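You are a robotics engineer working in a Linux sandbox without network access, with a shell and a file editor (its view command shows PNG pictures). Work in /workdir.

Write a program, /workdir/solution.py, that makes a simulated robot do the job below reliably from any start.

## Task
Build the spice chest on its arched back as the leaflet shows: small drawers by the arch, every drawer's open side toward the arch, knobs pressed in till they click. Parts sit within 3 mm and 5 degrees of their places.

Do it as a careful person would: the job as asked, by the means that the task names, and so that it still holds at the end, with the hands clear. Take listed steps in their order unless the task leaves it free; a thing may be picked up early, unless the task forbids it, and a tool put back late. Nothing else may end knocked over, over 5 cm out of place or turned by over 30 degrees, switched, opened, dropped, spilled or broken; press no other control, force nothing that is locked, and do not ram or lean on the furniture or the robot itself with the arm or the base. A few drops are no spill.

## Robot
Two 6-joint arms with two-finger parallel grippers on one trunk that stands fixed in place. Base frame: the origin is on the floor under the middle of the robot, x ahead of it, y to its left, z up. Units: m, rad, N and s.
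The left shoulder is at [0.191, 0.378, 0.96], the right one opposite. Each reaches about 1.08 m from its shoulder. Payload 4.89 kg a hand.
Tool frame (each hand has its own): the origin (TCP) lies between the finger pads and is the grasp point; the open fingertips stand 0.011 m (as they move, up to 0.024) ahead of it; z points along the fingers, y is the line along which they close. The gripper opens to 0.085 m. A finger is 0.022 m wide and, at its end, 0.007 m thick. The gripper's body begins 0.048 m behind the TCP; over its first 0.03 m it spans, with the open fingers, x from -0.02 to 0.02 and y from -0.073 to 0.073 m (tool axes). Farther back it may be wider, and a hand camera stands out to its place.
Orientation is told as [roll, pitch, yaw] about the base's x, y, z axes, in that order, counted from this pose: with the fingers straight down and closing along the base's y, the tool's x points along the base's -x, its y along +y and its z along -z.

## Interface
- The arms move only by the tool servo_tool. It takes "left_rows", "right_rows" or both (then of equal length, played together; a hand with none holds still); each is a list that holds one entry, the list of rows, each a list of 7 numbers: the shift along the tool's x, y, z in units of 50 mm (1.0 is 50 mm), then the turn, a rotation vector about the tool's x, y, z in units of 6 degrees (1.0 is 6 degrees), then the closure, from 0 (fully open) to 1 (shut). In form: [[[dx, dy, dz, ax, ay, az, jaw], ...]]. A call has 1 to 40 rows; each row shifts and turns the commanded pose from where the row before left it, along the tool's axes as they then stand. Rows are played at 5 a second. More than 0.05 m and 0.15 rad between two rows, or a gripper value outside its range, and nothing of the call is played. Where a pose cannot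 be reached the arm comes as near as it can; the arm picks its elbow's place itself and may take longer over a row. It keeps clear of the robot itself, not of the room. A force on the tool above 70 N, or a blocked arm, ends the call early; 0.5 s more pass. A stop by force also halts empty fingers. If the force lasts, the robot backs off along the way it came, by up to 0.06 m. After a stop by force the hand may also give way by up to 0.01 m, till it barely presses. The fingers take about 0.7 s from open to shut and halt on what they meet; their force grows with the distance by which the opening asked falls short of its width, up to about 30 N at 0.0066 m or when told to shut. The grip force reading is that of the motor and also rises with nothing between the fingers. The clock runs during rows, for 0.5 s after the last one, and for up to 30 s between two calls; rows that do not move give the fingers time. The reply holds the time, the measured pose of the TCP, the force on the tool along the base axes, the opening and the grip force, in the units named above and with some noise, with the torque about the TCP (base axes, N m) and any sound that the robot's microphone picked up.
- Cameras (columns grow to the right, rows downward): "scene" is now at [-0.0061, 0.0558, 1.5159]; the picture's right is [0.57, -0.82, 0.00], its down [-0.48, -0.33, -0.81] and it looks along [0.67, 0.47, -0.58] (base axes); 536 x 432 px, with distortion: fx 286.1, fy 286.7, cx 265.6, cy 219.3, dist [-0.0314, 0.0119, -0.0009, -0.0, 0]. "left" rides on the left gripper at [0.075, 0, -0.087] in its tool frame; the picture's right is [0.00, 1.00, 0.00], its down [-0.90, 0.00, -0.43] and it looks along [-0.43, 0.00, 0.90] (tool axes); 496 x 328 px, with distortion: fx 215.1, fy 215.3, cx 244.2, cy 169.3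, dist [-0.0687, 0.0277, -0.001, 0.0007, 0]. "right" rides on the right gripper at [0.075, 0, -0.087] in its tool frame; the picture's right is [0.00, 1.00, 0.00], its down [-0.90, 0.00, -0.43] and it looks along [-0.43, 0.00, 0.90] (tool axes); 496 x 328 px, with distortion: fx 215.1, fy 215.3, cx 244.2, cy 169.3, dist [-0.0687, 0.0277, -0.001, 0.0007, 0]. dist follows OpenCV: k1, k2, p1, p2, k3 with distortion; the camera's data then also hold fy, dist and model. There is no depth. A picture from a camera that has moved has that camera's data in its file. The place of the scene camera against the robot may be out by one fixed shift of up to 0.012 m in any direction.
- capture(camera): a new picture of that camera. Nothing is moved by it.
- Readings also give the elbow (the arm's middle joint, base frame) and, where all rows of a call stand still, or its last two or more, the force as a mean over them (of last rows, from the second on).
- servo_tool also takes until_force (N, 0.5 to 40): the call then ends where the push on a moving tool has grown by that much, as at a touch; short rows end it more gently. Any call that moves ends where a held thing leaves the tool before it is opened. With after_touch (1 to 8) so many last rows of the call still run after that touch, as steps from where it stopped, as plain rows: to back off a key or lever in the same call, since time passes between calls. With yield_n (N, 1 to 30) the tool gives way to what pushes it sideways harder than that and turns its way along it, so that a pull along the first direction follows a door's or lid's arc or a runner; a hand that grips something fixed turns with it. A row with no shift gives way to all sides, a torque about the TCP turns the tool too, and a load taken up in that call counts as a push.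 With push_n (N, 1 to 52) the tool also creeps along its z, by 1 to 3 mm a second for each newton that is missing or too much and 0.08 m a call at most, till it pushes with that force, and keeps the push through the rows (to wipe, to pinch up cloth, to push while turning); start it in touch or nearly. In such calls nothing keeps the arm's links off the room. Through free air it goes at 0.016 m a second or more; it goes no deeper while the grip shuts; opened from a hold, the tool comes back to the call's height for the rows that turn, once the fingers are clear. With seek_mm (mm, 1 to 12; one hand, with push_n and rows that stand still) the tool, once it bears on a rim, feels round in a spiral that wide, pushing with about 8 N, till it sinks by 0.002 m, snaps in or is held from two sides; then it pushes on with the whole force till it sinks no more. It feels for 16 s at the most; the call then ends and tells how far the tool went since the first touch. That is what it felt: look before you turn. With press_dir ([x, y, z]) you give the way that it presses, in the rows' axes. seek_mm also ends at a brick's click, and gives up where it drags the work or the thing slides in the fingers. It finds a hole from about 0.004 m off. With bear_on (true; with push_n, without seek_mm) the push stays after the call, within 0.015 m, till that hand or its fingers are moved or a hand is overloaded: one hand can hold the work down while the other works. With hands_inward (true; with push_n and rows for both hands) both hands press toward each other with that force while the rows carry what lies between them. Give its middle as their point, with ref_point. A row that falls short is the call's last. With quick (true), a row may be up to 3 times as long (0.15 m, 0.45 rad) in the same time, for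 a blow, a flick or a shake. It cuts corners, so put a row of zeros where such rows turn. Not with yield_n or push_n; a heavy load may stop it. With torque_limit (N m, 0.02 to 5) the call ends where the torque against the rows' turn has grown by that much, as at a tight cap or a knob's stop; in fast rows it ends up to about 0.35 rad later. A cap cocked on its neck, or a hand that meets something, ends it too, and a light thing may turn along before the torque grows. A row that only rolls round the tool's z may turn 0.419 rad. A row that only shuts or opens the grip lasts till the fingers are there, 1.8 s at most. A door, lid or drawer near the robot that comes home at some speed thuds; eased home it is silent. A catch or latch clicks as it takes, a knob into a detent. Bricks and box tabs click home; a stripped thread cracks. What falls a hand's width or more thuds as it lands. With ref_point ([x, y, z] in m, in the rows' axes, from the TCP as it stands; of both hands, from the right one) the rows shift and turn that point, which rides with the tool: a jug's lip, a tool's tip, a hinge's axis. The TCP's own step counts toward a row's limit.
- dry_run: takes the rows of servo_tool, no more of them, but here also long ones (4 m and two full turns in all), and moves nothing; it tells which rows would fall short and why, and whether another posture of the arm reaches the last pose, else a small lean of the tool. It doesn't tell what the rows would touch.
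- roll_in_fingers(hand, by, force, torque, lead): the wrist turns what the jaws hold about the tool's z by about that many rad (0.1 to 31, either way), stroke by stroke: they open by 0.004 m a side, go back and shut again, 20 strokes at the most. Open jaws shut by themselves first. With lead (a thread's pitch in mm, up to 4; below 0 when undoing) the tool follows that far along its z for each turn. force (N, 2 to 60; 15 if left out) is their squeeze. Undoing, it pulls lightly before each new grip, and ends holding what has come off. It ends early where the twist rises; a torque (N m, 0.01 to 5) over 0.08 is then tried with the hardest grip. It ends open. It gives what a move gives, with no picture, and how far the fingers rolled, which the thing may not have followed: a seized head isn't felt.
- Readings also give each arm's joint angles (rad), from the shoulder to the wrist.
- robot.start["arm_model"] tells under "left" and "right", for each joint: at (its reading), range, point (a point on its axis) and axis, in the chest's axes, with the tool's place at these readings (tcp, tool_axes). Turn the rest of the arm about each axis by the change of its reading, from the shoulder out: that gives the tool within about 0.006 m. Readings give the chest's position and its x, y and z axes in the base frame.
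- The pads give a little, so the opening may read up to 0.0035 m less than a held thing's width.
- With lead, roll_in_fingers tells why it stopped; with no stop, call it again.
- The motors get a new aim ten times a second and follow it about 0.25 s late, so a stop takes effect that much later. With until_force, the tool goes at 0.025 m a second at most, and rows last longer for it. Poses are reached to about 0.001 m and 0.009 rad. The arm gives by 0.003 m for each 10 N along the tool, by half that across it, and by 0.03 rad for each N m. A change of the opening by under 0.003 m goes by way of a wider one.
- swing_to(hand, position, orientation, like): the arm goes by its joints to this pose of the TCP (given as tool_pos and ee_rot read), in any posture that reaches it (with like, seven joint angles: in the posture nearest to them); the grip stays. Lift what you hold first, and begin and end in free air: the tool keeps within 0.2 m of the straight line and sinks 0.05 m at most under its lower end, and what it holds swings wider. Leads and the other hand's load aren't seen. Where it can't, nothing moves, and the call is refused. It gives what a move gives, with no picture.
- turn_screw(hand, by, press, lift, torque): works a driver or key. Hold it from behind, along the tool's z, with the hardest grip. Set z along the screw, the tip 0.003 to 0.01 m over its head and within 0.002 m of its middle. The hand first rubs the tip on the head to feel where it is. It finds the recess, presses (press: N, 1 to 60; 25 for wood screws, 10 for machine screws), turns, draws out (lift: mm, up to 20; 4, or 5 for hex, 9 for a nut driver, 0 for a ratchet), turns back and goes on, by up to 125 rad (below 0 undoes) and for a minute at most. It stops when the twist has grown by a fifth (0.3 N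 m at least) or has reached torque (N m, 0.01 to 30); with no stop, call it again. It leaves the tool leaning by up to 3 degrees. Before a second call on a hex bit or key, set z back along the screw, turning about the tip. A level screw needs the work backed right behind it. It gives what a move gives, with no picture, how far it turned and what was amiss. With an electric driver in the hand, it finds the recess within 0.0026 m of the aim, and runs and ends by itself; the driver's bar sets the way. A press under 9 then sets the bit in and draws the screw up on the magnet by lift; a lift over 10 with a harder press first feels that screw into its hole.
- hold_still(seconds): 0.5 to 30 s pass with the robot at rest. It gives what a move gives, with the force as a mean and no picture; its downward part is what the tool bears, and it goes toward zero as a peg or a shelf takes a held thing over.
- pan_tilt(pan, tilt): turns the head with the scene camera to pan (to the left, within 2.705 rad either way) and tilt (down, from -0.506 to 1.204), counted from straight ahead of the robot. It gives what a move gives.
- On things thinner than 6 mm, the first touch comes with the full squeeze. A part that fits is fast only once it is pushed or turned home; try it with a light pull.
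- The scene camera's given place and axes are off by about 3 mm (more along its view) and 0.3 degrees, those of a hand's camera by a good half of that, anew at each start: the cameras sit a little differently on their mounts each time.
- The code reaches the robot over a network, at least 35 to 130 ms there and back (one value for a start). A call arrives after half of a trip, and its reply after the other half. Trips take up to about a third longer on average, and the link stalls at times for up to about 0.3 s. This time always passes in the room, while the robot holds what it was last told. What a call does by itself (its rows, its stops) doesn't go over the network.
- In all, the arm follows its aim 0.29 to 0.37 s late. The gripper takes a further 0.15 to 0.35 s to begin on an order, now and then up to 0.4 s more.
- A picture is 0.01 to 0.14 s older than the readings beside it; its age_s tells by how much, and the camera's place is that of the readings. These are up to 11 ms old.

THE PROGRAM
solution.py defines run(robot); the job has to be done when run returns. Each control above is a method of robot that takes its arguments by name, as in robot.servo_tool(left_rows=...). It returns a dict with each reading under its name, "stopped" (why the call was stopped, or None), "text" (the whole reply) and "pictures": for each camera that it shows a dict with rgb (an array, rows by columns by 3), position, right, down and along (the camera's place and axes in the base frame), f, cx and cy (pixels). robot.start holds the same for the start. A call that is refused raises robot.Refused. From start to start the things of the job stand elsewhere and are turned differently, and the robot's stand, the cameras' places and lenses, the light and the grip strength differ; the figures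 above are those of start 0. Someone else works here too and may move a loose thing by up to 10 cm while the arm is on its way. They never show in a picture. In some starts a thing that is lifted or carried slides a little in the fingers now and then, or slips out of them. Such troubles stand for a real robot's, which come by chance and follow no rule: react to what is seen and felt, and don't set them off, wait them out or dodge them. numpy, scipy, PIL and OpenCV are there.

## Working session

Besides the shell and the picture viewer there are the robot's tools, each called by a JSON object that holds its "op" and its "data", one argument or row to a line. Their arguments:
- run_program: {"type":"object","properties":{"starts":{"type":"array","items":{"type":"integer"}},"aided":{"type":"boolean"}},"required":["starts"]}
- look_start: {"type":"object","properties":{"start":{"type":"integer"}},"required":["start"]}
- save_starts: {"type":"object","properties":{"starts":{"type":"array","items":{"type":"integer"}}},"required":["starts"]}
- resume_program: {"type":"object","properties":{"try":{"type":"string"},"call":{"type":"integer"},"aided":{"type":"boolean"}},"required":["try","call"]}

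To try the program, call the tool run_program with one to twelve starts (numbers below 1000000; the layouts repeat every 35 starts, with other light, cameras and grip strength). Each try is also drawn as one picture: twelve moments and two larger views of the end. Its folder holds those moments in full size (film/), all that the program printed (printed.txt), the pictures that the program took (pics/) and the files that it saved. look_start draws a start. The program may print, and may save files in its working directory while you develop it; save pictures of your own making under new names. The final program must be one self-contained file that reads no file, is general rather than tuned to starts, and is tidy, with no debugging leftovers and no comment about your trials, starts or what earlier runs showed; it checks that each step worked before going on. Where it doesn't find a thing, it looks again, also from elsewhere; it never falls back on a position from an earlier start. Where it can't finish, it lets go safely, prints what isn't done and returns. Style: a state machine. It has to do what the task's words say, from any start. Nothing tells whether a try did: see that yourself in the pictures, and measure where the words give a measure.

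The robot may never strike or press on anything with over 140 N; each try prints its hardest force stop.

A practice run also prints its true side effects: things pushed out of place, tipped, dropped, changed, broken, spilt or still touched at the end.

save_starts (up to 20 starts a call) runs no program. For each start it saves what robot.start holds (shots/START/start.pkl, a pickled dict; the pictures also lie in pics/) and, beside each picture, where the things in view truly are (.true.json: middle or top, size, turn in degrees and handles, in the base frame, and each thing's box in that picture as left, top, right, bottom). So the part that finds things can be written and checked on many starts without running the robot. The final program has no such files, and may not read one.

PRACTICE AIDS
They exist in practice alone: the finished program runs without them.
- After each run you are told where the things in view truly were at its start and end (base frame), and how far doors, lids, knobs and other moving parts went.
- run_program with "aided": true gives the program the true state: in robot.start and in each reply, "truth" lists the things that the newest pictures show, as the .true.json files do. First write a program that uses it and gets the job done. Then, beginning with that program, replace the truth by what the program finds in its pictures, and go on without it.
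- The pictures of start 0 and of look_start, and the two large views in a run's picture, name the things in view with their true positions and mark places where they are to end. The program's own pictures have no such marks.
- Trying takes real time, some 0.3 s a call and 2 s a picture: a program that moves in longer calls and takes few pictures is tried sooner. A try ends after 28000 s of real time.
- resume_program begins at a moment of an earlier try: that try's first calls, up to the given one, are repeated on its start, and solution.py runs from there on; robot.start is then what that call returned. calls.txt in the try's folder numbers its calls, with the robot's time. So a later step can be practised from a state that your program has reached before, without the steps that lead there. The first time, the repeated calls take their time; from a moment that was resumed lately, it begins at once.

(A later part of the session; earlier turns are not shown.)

```bash
cd /workdir; cat dev/src/70_finding.py
```

```text
# --------------------------------------------------------------------------------------
# Finding the parts.
# --------------------------------------------------------------------------------------

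LONG_BOARDS = (PLAIN, GROOVED, SHELF, SIDE)
FAMILIES = ((BACK,), LONG_BOARDS, (DIVIDER,), (WIDE,), (SMALL,), (BLOCK,), (KNOB,))
LOOK_ALIKE = {SIDE: (0, np.pi), GROOVED: (0, np.pi), SHELF: (0, np.pi), SMALL: (0, QUARTER)}
STANDING_KNOB = pose((0, 0, 15 * MM))
SUNK_KNOB = pose((0, 0, 15 * MM - STEM_LENGTH))
LYING_KNOB = pose((0, 0, 8 * MM), turn(X * np.radians(76)))  # with its stem toward +y
UPTURNED_KNOB = pose((0, 0, 15 * MM), turn(X * np.pi))
CLEAN, SURE, FOUND, LOST = 0.9, 0.75, 0.6, 0.4  # shares of support
CERTAIN = 5  # evidence, in edge samples
SEATED = 2 * MM  # a part that seems to stand no higher than this is home
RISEN = 7 * MM  # more than a bevel can deceive by


class Plane:
    """A level square of the room, as the pictures show it from above."""

    def __init__(self, centre, radius, z, cell=2 * MM):
        ticks = np.arange(-radius, radius, cell, dtype=np.float32)
        x, y = np.meshgrid(float(centre[0]) + ticks, float(centre[1]) + ticks)
        self.points, self.cell, self.z = np.stack([x, y, np.full_like(x, z)], -1), cell, z

    def seen(self, view):
        """Each cell's pixel, and how much this picture counts there."""
        uv = view.project(self.points).astype(np.float32)
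        return uv, (sample(view.free, uv) > 0.99) / norm(self.points - view.eye).astype(np.float32) ** 2

    def vacant(self, boxes):
        """1 where none of the boxes stands at this height."""
        mask = np.ones(self.points.shape[:2], np.uint8)
        for points in (corners([box]) for box in boxes):
            if points[:, 2].max() > self.z - 8 * MM:
                cells = (points[:, :2] - self.points[0, 0, :2]) / self.cell
                cv2.fillConvexPoly(mask, cv2.convexHull(cells.round().astype(np.int32)), 0)
        return mask


def match_outline(shape, views, centre, radius, z, count, taken):
    """The likeliest poses of an upright part whose frame is at height z, by its upper rim."""
    edges = shape.edges[shape.edges[:, 2, 2] > 0.9]
    rim, outward = edges[:, 0], edges[:, 4]
    extent = norm(rim[:, :2]).max()
    plane = Plane(centre, radius + extent + 0.01, z + rim[0, 2])
    angles = np.arange(8, dtype=np.float32) * np.float32(np.pi / 8)
    edge, wood, seen = 0, 0, 0.2
    for view in views:
        uv, weight = plane.seen(view)
        image = cv2.GaussianBlur(np.log(sample(view.rgb, uv) + 20), (0, 0), 0.6)
        gx, gy = cv2.Sobel(image, -1, 1, 0), cv2.Sobel(image, -1, 0, 1)
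        straight, slanted = (gx * gx - gy * gy).sum(2), 2 * (gx * gy).sum(2)
        lines = (np.sqrt(np.maximum(straight * np.cos(2 * a) + slanted * np.sin(2 * a), 0)) for a in angles)
        edge = edge + np.stack([cv2.dilate(ramp(line, 0.3, 1.2), np.ones((2, 2))) for line in lines]) * weight
        wood, seen = wood + sample(view.maps[shape.material], uv) * weight, seen + weight
    edge, wood = (edge / seen).reshape(8, -1), wood / seen * plane.vacant(taken)
    near = norm(plane.points[..., :2] - centre[:2]) < radius
    start, wood = np.flatnonzero((cv2.dilate(wood, np.ones((7, 7))) > 0.5) & near), wood.ravel()
    order = np.argsort(np.arange(len(rim)) * 0.618 % 1)[:72]
    found = []
    for yaw in np.arange(0, 2 * np.pi if shape is BACK else np.pi, min(0.1, 4 * MM / extent)):
        points, normals = rim @ turn(UP * yaw).T, outward @ turn(UP * yaw).T
        on, inside = (np.round(p[:, :2] / plane.cell).astype(int) @ (1, len(near))
                      for p in (points, points - 4 * MM * normals))
        bins = np.round(np.arctan2(normals[:, 1], normals[:, 0]) / angles[1]).astype(int) % 8
        cells, score = start, np.zeros(len(start))
        for batch, keep in zip(np.split(order, (14, 30)), (1500, 300, 25)):
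            score = score + sum(edge[bins[i], cells + on[i]] * wood[cells + inside[i]] for i in batch)
            best = np.argsort(-score)[:keep]
            cells, score = cells[best], score[best]
        found += [(s / len(order), cell, yaw) for s, cell in zip(score, cells)]
    poses = []
    for score, cell, yaw in sorted(found, reverse=True):
        x, y, _ = plane.points.reshape(-1, 3)[cell]
        if score < 0.2 or len(poses) == count:
            break
        if all(norm(T[:2, 3] - (x, y)) > 0.02 for T in poses):
            poses.append(flat_pose(x, y, z, yaw))
    return poses


def match_heads(views, centre, radius, z, count, taken):
    """The middles of round walnut patches at height z."""
    plane = Plane(centre, radius, z)
    wood, seen = 0, 0.2
    for view in views:
        uv, weight = plane.seen(view)
        wood, seen = wood + sample(view.maps["walnut"], uv) * weight, seen + weight
    wood = (wood / seen) ** 2
    blob = (cv2.GaussianBlur(wood, (0, 0), 2.5) - cv2.GaussianBlur(wood, (0, 0), 8)) * plane.vacant(taken)
    peaks = (blob == cv2.dilate(blob, np.ones((11, 11)))) & (blob > 0.22)
    points = plane.points[peaks][np.argsort(-blob[peaks])]
    return points[np.any([~hidden(view.eye, points, taken) for view in views], 0)][:count]


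def knob_guesses(bench, views, centre, radius, count):
    """Poses in which a knob may stand or lie, on the table or on top of something."""
    taken = bench.others()
    solid = boxes_of(part for part in bench.parts if part.shape is not KNOB) + bench.rack
    floors = {0, 2 * BLOCK.half[2]} | (set() if bench.unseen else {BACK_THICKNESS, RACK_HEIGHT, BACK_THICKNESS + DEPTH})
    for floor, rest in itertools.product(floors, (STANDING_KNOB, SUNK_KNOB, LYING_KNOB, UPTURNED_KNOB)):
        if floor < 0.02 and rest is SUNK_KNOB:
            continue
        head = apply(rest, UP * KNOB_HEAD)
        for point in match_heads(views, centre, radius, bench.z + floor + head[2], count, taken):
            borne = hidden(point, [point - UP * (head[2] + 4 * MM)], solid)[0]
            if borne or not floor or (rest is SUNK_KNOB and bench.missing[BLOCK] and not bench.unseen):
                yield flat_pose(*point[:2], bench.z + floor) @ shifted(rest, -head * (1, 1, 0))


def guesses(bench, shape, views, centre, radius, count, known):
    """Poses in which a part of this shape may be beside the known parts, each with how far it may be off."""
    if shape is KNOB:
        return [(T, on_bench(0.02, 0.5 * MM)) for T in knob_guesses(bench, views, centre, radius, count)]
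    height = BACK_THICKNESS if shape is BACK else shape.half[2] + RACK_FLOOR * (shape in BOARDS)
    upright = match_outline(shape, views, centre, radius, bench.z + height, count, boxes_of(known))
    found = [(T, on_bench(0.02, 0.2 * MM, 0.002)) for T in upright]
    if shape in BOARDS + DRAWERS and not bench.unseen:
        found += [(T, anyhow()) for T in match_box(shape, views, centre, radius, bench.z, 2 * count, known)]
    return found


def closest(views, point, count=4):
    """The views that show this point best."""
    def cost(view):
        shown = sample(view.free, view.project(point + 0.03 * SIGNS)).mean()
        return norm(view.eye - point) / (shown + 0.05)

    return sorted(views, key=cost)[:count]


def is_lying_knob(shape, T):
    return shape is KNOB and abs(T[2, 2]) < 0.5


def match_silhouette(poses, views):
    """Of these poses of a knob, each shifted about, the one whose outline best parts walnut from all else."""
    shifts = np.array([(x, y, 0) for x, y in itertools.product(np.arange(-5, 6) * 1.5 * MM, repeat=2)])
    scores = np.zeros((len(poses), len(shifts)))
    for (score, T), view, side in itertools.product(zip(scores, poses), views, (1, -1)):
        edges = KNOB.edges_from(local(T, view.eye))
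        points = apply(T, edges[:, 0] + 0.2 * side * edges[:, 3]) + shifts[:, None]
        score += side * sample(view.maps["walnut"], view.project(points)).mean(1)
    best = np.unravel_index(scores.argmax(), scores.shape)
    return shifted(poses[best[0]], shifts[best[1]])


def near_misses(shape, T, views):
    """T itself, and poses whose edges are easily mistaken for those at T."""
    if is_lying_knob(shape, T):
        middle = apply(T, UP * KNOB_HEAD / 2)
        return [T, match_silhouette([turned_about(T, middle, UP * yaw) for yaw in np.arange(24) * np.pi / 12], views)]
    if shape in LONG_BOARDS:
        return [T @ pose(X * shift * MM) for shift in (0, -3, 3, -6, 6)]
    return [T]


def best_match(shape, poses, spread, views, blockers, reaches=(3, 1.5)):
    """The part that fits best, starting from each of these poses, and its support."""
    parts = [Part(shape, T) for T in poses]
    for part in parts:
        fit({part: spread}, views, blockers=blockers, reaches=reaches)
    return max(((part, support(part, views, blockers)) for part in parts), key=lambda pair: pair[1].score)


def slid_along(shape, T, views, blockers):
    """T, shifted along a long part to where its ends and grooves fit best; the one is easily taken for the other."""
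    if shape not in (*LONG_BOARDS, WIDE):
        return T
    slid = (T @ pose(X * shift * MM) for shift in range(-26, 27, 2))
    return max(slid, key=lambda T: support(Part(shape, T), views, blockers).score)


def best_spin(shape, T, spread, views, blockers):
    """A part of this shape near T, slid along and turned the way that fits best, and its support."""
    T = T if T[2, 2] > 0 or shape is KNOB else T @ FLIPS[2]
    ways = [slid_along(shape, spun(T, spin), views, blockers) for spin in LOOK_ALIKE.get(shape, (0,))]
    return best_match(shape, [near for way in ways for near in near_misses(shape, way, views)], spread, views, blockers)


def credible(bench, part, seen, strict):
    """Whether a fit stands for a part, and not for edges of the chest, the rack or the leaflet."""
    if part.shape in BOARDS + DRAWERS and not bench.unseen:
        sunk = min(corners(part.boxes)[:, 2].min() - bench.z, clearance(part.boxes, boxes_of(bench.built))) < -4 * MM
        beyond = local(bench.frame, part.p)[0] > bench.extent[1][0] + 0.03
        if sunk or beyond or (strict and (seen.share < 0.7 or seen.score < 45)):
            return False
    return seen.share > FOUND and seen.score > 10


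def sightings(bench, shapes, views, centre, radius, strict):
    """For each spot where one of these look-alike shapes shows, the best fit of each of them there."""
    rated, sure = [], []
    for guessed in dict.fromkeys(shapes):
        for T, spread in guesses(bench, guessed, closest(views, centre), centre, radius,
                                 len(shapes) - len(sure) + 2, bench.parts + sure):
            if len(sure) == len(shapes):
                break
            near, blockers = closest(views, T[:3, 3]), boxes_of(bench.parts + sure) + bench.rack
            shown = sum(sample(view.free, view.project(apply(T, corners(guessed.boxes)))).mean() for view in near)
            if shown < 1.7 or overlaps(Part(guessed, T), sure):
                continue
            if guessed is not KNOB:
                T = best_match(guessed, [spun(T, yaw) for yaw in (0, -0.04, 0.04)], spread, near, blockers, (4, 2))[0].T
            kinds = {shape: best_spin(shape, T, spread, near, blockers) for shape in set(shapes)}
            part, seen = max(kinds.values(), key=lambda pair: pair[1].score)
            rated.append((part, seen, kinds))
            sure += [part] * (seen.share > SURE and seen.count > 200)
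    found = {}
    for part, seen, kinds in sorted(rated, key=lambda entry: -entry[1].score):
        if credible(bench, part, seen, strict) and not overlaps(part, bench.parts + list(found)):
            found[part] = [kinds[shape] for shape in shapes]
    return list(found.values())


def identify(bench, views, centre, radius, strict):
    """Adds to the bench the missing parts that the views show near the centre."""
    for family in FAMILIES:
        shapes = [shape for shape in family for _ in range(bench.missing[shape])]
        if shapes and (bench.rack or KNOB not in family):
            table = sightings(bench, shapes, views, centre, radius, strict)
            scores = np.reshape([[seen.score for _, seen in row] for row in table], (-1, len(shapes)))
            for row, column in zip(*linear_sum_assignment(-scores)):
                part = table[row][column][0]
                bench.add(part)
                orient(part, closest(views, part.p), bench.others(part) + bench.rack)


def overlaps(part, parts):
    for other in parts:
        allowed = 12 * MM if (part.shape is KNOB) != (other.shape is KNOB) else 7 * MM
        if clearance(part.boxes[:1], other.boxes[:1]) < -allowed:
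            return True
    return False


def hollowness(drawer, side, view, blockers):
    """Evidence, from -1 to 1, that this long face is open: its rim and the inner walls differ in shade."""
    half, sight = drawer.shape.half, local(drawer.T, view.eye)
    spots = np.array(list(itertools.product(np.linspace(-1, 1, 31) * (half[0] - 2 * MM), [side * half[1]],
                                            np.arange(-26, 31, 2) * MM)))
    rays, points = spots - sight, apply(drawer.T, spots)
    zone = ((np.sign(rays) * (half - 4 * MM) - spots) / rays).argmin(1)
    zone[(zone == 0) & (rays[:, 0] > 0)] = 3
    inset = np.minimum(half[0] - np.abs(spots[:, 0]), (half[2] - spots[:, 2]) / 2.4)
    zone[inset < 6 * MM], zone[inset < 2.5 * MM] = -1, 4
    uv = view.project(points)
    zone[(sample(view.free, uv) < 0.99) | hidden(view.eye, points, blockers)] = -1
    shades = [np.median(np.log(sample(view.rgb, uv)[zone == k, 1] + 6)) for k in range(5) if (zone == k).sum() > 8]
    if len(shades) < 2:
        return 0.0
    level = ramp(-unit(sight)[2], -0.75, -0.6)  # seen steeply, an open face may well look shut
    weight = ramp(side * unit(sight)[1], 0.3, 0.7) * ramp(-norm(sight), -0.45, -0.25) * max(level, 0.08)
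    return weight * np.clip((np.ptp(shades) - 0.28 - 0.17 * level) / 0.15, -1, 1)


def dowel_holes(side, end, view, blockers):
    """Evidence, from -1 to 1 for each, that this edge of a side has the dowel holes: they show as dark spots."""
    evidence = 0.0
    for x in (-DOWEL_Y, DOWEL_Y):
        points = apply(side.T, [(x + along * MM, 0, end * DEPTH / 2) for along in (-8, 8, -2, 0, 2)])
        uv, sight = view.project(points), view.eye - points[3]
        if (sample(view.free, uv) > 0.99).all() and not hidden(view.eye, points, blockers).any():
            shades = sample(view.tones, uv)[:, 0]
            weight = ramp(end * unit(sight) @ side.T[:3, 2] / norm(sight), 2, 5)
            evidence += weight * np.clip((shades[:2].min() - shades[2:].min() - 0.2) / 0.15, -1, 1)
    return evidence


def ways_round(part, views, blockers):
    """The evidence that the part's grooves, holes and open side give for each way round that it may be."""
    evidence = np.zeros(len(FLIPS))
    for i, flip in enumerate(FLIPS):
        trial = Part(part.shape, part.T @ flip)
        evidence[i] = support(trial, views, blockers).score
        for view, sign in itertools.product(views, (1, -1)):
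            if part.shape in DRAWERS:
                evidence[i] += 20 * sign * hollowness(trial, sign, view, blockers)
            if part.shape is SIDE:
                evidence[i] -= 20 * sign * dowel_holes(trial, sign, view, blockers)
    return evidence


def orient(part, views, blockers):
    """Turns the part's frame the way round that all views so far speak for. Tells whether it did."""
    if part.shape not in WRONG_FLIPS:
        return False
    part.evidence += ways_round(part, views, blockers)
    if part.certainty > -1:
        return False
    best = max(WRONG_FLIPS[part.shape], key=lambda i: part.evidence[i] + FLIPS[i][2, 2])
    part.T, part.evidence = part.T @ FLIPS[best], part.evidence[np.arange(4) ^ best]
    return True


def review(bench, views):
    """Forgets the loose parts that the views show to be gone, and gives them."""
    gone = []
    for part in bench.loose(*BOARDS, *DRAWERS, BLOCK, KNOB):
        trial, blockers = Part(part.shape, part.T), bench.others(part) + bench.rack
        near = [view for view in closest(views, part.p) if norm(view.eye - part.p) < 0.42]
        if support(trial, near, blockers).count > 60:
            fit({trial: on_bench(3 * MM)}, near, blockers=blockers, reaches=(3, 1.5))
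            if support(trial, near, blockers).share < LOST:
                bench.parts.remove(part)
                gone.append(part)
    return gone


def best_fit(part, poses, spread, views, blockers):
    """The support and the pose of the best fit from these poses; the first is kept unless another is clearly better."""
    best, seen = best_match(part.shape, poses[:1], spread, views, blockers, (2.5, 1.5))
    to_beat = seen.score + 3 + 0.02 * seen.count

    def consider(starts, reaches):
        nonlocal best, seen, to_beat
        other, other_seen = best_match(part.shape, starts, spread, views, blockers, reaches)
        if other_seen.score > to_beat:
            best, seen, to_beat = other, other_seen, other_seen.score

    for T in poses:
        consider([T], (7, 3.5, 1.5))
        if seen.share > SURE:
            break
    consider(near_misses(part.shape, best.T, views), (3, 1.5))
    if seen.share < CLEAN:
        consider([slid_along(part.shape, best.T, views, blockers)], (3, 1.5))
    return seen, best.T


def fit_cameras(rig, back, views):
    """Fits the back and the hand cameras' places together, from several heights. Gives the best support."""
    rated = []
    for lift in (0, 3, -3, 6, -6, 0):
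        back.T = flat_pose(*back.p + UP * lift * MM, heading(back.T[:3, 0]))
        rig.left.mount = rig.right.mount = np.eye(4)
        fit({back: on_bench(lift=0.01, tilt=0.001)}, views, reaches=(8, 5, 3, 1.5, 5, 3, 1.5, 1.5), calibrate=rig.arms)
        rated.append((support(back, views), back.T, rig.left.mount, rig.right.mount))
        seen, back.T, rig.left.mount, rig.right.mount = max(rated, key=lambda entry: entry[0].share)
    return seen


def fit_in_hand(bench, part, views):
    """Fits a held part, which may have slid or swung between the pads. Gives its support."""
    arm = part.carrier
    slides = itertools.product((0, -0.012, 0.012), (0, 0.01), (0, -0.1, 0.1, -0.22, 0.22))
    poses = [arm.T @ pose((x, 0, z), turn(Y * pitch)) @ part.offset for x, z, pitch in slides]
    seen, T = best_fit(part, poses[:1] if part.shape is KNOB else poses, in_hand(arm), views, bench.others(part))
    if seen.share > LOST:
        part.T = T
    return seen


def fit_chest(bench, views, loose=None, reaches=(6, 3, 1.5, 1.5)):
    """Fits the chest as far as it is built, and these parts with it. Gives its support."""
    back, loose = bench.back, loose or {}
    back.T = flat_pose(*back.p[:2], bench.z + BACK_THICKNESS, heading(back.T[:3, 0]))
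    fixed = [part for part in bench.built if part not in loose]
    fit({**loose, back: on_bench(4 * MM, 0.3 * MM, 0.001)}, views, fixed, bench.others(back, *fixed, *loose), reaches)
    shares, counts = np.array([support(part, views, bench.others(part)) for part in [back] + fixed]).T
    return Support(shares @ counts / (counts.sum() + 1), counts.sum())


def find_chest(bench, views):
    """Fits the chest where it was, or wherever it has been moved to. Gives its support."""
    back, rated = bench.back, []
    for T in [back.T] + match_outline(BACK, views, back.p, 0.15, back.p[2], 3, []):
        back.T = T
        rated.append((fit_chest(bench, views), back.T))
    seen, back.T = max(rated, key=lambda pair: max(pair[0].share, LOST))
    return seen


def has_fallen_into(bench, part, place):
    """Whether a loose part sits in this place; which way round a drawer is no longer shows there."""
    homes = [T for T in place_poses(bench.back.T, place) if part.shape in DRAWERS or T[:3, 1] @ part.T[:3, 1] > 0.9]
    return part.shape is place.shape and any(norm(T[:3, 3] - part.p) < 3 * MM for T in homes)


def stands_proud(bench, part, place, views):
    """How far a part that was built in stands above its place; None if it is not there, or has its grooves outward."""
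    home = min(place_poses(bench.back.T, place), key=lambda T: norm(rotvec(inv(T) @ part.T)))
    ends = part.shape.half * [(-1, 0, 1), (1, 0, 1)]
    poses = [shifted(home, UP * height) for height in np.arange(0, place.entry, 8 * MM)]
    if part.shape.half[0] > 0.05:
        poses += [home @ pose(UP * ends[1, 0] * abs(pitch), turn(Y * pitch)) for pitch in np.linspace(-0.42, 0.42, 8)]
    seen, T = best_fit(part, poses, on_bench(2 * MM, 2 * MM, 0.015), views, bench.others(part))
    off = local(home, apply(T, ends)) - ends
    aside = np.abs(off.mean(0)) - 0.04 * part.shape.half
    if seen.share < LOST or aside[:2].max() > 3.5 * MM or np.ptp(off[:, 2]) > 0.02:
        return None
    if part.shape in (SIDE, GROOVED, SHELF):
        evidence = ways_round(Part(part.shape, T), views, bench.others(part))
        if evidence[3] > evidence[0] + 6 * CERTAIN:
            return None
    high = off[:, 2].max()
    part.T = T if high > SEATED else home
    return high
```

```bash
cd /workdir; sed -n 151,295p dev/src/80_grasps.py
```

```text
def meeting(bench, grip, onward):
    """A pose in which the part can pass from the one grip to the other, or None."""
    part, giver, hold = grip
    if clearance(swept(hold), swept(onward.hold), 0.01) < 6 * MM:
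        return None
    for T in meeting_poses(bench, *((hold, onward.hold) if giver is bench.rig.left else (onward.hold, hold))):
        if all(arm.reaches(backed_off(T @ own.T, by), 0.02) for _, arm, own in (grip, onward) for by in (0, 0.07)):
            a, b = (arm.boxes(T @ own.T, opening(own)) for _, arm, own in (grip, onward))
            if min(clearance(a[-LINKS:], b), clearance(a, b[-LINKS:]),
                   clearance(a + b + Part(part.shape, T).boxes, bench.obstacles(giver, [part]))) > 2 * ROOM:
                return T
    return None


def handover(bench, grip, place, and_back=False):
    """Where to hold the part up and the other hand's grip on it, or None.

    That hand can take the part to its place, or else give it back in a grip that allows this.
    """
    part, giver, _ = grip
    if part.shape is KNOB:
        return None

    def choices(arm, holds):
        return [Grip(part, arm, hold) for hold in sorted(holds(part.shape), key=lambda hold: hold.cost)[:200]]

    finals = [final for final in choices(giver if and_back else giver.other, building_holds)
              if goal_in_chest(bench, final, place) is not None]
    for onward in choices(giver.other, any_holds) if finals and and_back else finals:
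        T = meeting(bench, grip, onward)
        if T is not None and (not and_back or any(meeting(bench, onward, final) is not None for final in finals)):
            return T, onward
    return None


def fingertips_over(bench, arm, point):
    """A free pose with the closed fingertips a little above the point, or None."""
    for lean, spin in itertools.product((0, 0.2, 0.4), (0, 0.8, -0.8, 1.6)):
        R = turn(UP * arm.bearing(point)) @ turn(-Y * lean) @ turn(UP * spin) @ FINGERS_DOWN
        over = shifted(backed_off(pose(point, R), fingertip(0)), UP * 0.015)
        if arm.reaches(over) and clearance(arm.boxes(shifted(over, -UP * 0.008), 0), bench.obstacles(arm)) > 0:
            return over
    return None


def slides_freely(bench, part, shift):
    """Whether the part stays on the table and runs into nothing as it is shifted."""
    stages = [Part(part.shape, shifted(part.T, shift * t)).boxes[0] for t in (1, 0.75, 0.5, 0.25)]
    return bench.on_table([part.p + shift], 0.015) and all(
        clearance(stages, [box]) > min(0, clearance(part.boxes, [box])) - 3 * MM
        for box in bench.surroundings() + bench.others(part))


def pushes_at(bench, part, points, outward, shift):
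    """Pushes with the closed fingertips at one of these points, on the side of the part that faces outward."""
    leans = [np.zeros(3)] + [lean * direction(heading(shift) + k * QUARTER) for lean in (0.3, 0.6) for k in range(4)]
    for point, lean, spin, arm in itertools.product(points, leans, np.arange(4) * QUARTER, bench.rig.arms):
        R = turn(lean) @ turn(UP * (heading(shift) + spin)) @ FINGERS_DOWN
        T = backed_off(pose(point, R), fingertip(0) - 2 * MM)
        while clearance(moved_boxes(T, hand_boxes(0)), part.boxes) < 2 * MM:
            T = shifted(T, 1.5 * MM * outward)
        stages = [shifted(T, shift * t + UP * lift) for t, lift in ((0, 0), (1, 0), (0.5, 0), (0, 0.03), (1, 0.03))]
        if all(arm.reaches(at) and clearance(arm.boxes(at, 0), bench.obstacles(arm, [part])) > MM for at in stages):
            yield Push(part, arm, shifted(T, -UP * 7 * MM * outward[2]), shift)


def pushes(bench, part, from_above):
    """Ways to slide a part along one of its edges to where it can be gripped, the shortest first."""
    R, half = part.T[:3, :3], part.shape.half
    for length, axis, sign in itertools.product((0.03, 0.05, 0.075, 0.1, 0.13), (0, 2), (1, -1)):
        way, across = sign * R[:, axis], R[:, 2 - axis] * np.sign(R[2, 2 - axis])
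        level = direction(heading(way))
        if abs(way[2]) > 0.5 or not slides_freely(bench, part, length * level):
            continue
        middle, outward = (part.p, UP) if from_above else (part.p - way * half[axis], -level)
        asides = (0.03, 0.02) if from_above and across[2] > 0.5 else (0, 0.013, 0.024)
        push = next(pushes_at(bench, part, [middle + across * by for by in asides], outward, length * level), None)
        if push and all(any(grips(bench, part, any_holds(part.shape), shift=(length - short) * level))
                        for short in (12 * MM, 3 * MM)):
            yield push


def free_spots(bench, part, avoid=()):
    """Spots of the table with room for the part and a hand, the handiest first, each as its resting poses."""
    taken = bench.others(part) + bench.rack + list(avoid)
    size = np.array([part.shape.half[1], part.shape.half[0], 0.1])
    arm, spots, chosen = bench.nearest_arm(part.p), [], []
    for x, y in itertools.product(np.arange(-0.12, 0.2, 0.02), np.arange(-0.6, 0.5, 0.02)):
        T = bench.frame @ pose((x, y, 0))
        if bench.on_table(corners([(T, size)]), 0.04 if part.shape is KNOB else -0.02):
            room = clearance([(T, size)], taken, 0.07)
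            if room > 0.02:
                effort = abs(norm(T[:3, 3] - arm.base) - 0.7) + 0.2 * norm(T[:3, 3] - part.p)
                spots.append((effort + 3 * bench.exposure(T[:3, 3]) - 5 * room, T))
    for _, T in sorted(spots, key=lambda spot: spot[0]):
        if len(chosen) < 6 and all(norm(T[:3, 3] - other[:3, 3]) > 0.05 for other in chosen):
            chosen.append(T)
    return [resting_poses(part.shape, spot) for spot in chosen]


def resting_poses(shape, spot):
    """Ways to leave a part on a spot from which it is easy to take again."""
    if shape is KNOB:
        rests = [STANDING_KNOB] + [flat_pose(0, 0, 0, yaw - QUARTER) @ LYING_KNOB for yaw in (0, 0.6, -0.6)]
        return [spun(spot @ rest, roll) for rest in rests for roll in np.arange(16) * np.pi / 8]
    yaws = np.arange(4) * QUARTER if shape is SMALL else (QUARTER, -QUARTER)
    return [spot @ flat_pose(0, 0, shape.half[2], yaw) for yaw in yaws]


def shortfall(bench, back_pose):
    """By how much the arms fall short of building at ease on a back that lies here."""
    worst = 0.0
    for place in LEAFLET:
        over = pose(apply(back_pose, (place.x, place.y, DEPTH + place.entry + 0.02)), FINGERS_DOWN)
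        wanted = 0.025 if place.shape in BOARDS else -0.025
        for arm in {bench.nearest_arm(part.p) for part in bench.loose(place.shape)}:
            worst = max(worst, wanted - arm.posture(over)[0])
    return worst


def work_place(bench):
    """Where the back should lie to be within reach, the room needed for that, and the parts in the way."""
    back = bench.back
    fixed = bench.rack + boxes_of(bench.loose(*BOARDS, BLOCK))
    options = []
    for x, y in itertools.product(np.arange(-16, 4) * 0.015, np.arange(-10, 11) * 0.015):
        shift = bench.frame[:3, :3] @ (x, y, 0)
        goal = shifted(back.T, shift)
        way = [Part(BACK, shifted(back.T, shift * t)).boxes[0] for t in (1, 0.75, 0.5, 0.25)]
        room = moved_boxes(goal, FINGER_ROOM)

        def hinders(boxes):
            return (clearance(way, boxes) < min(0.007, clearance(back.boxes, boxes) - MM)
                    or clearance(room, boxes) < (0.01 if shift.any() else 0.003))

        if not shift.any() or (bench.on_table(corners(way[:1]), -0.03) and not hinders(fixed)):
            in_the_way = [part for part in bench.loose(*DRAWERS, KNOB)
                          if clearance(way[:1], part.boxes) < (0.02 if shift.any() else 0.012) or hinders(part.boxes)]
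            cramped = max(0, 0.035 - clearance(way[:1], fixed)) + hinders(fixed)
            cost = 20 * (shortfall(bench, goal) + cramped) + 0.4 * len(in_the_way) + norm(shift)
            options.append((cost + 0.2 * shift.any(), goal, way + room, in_the_way))
    return min(options, key=lambda option: option[0])[1:]
```

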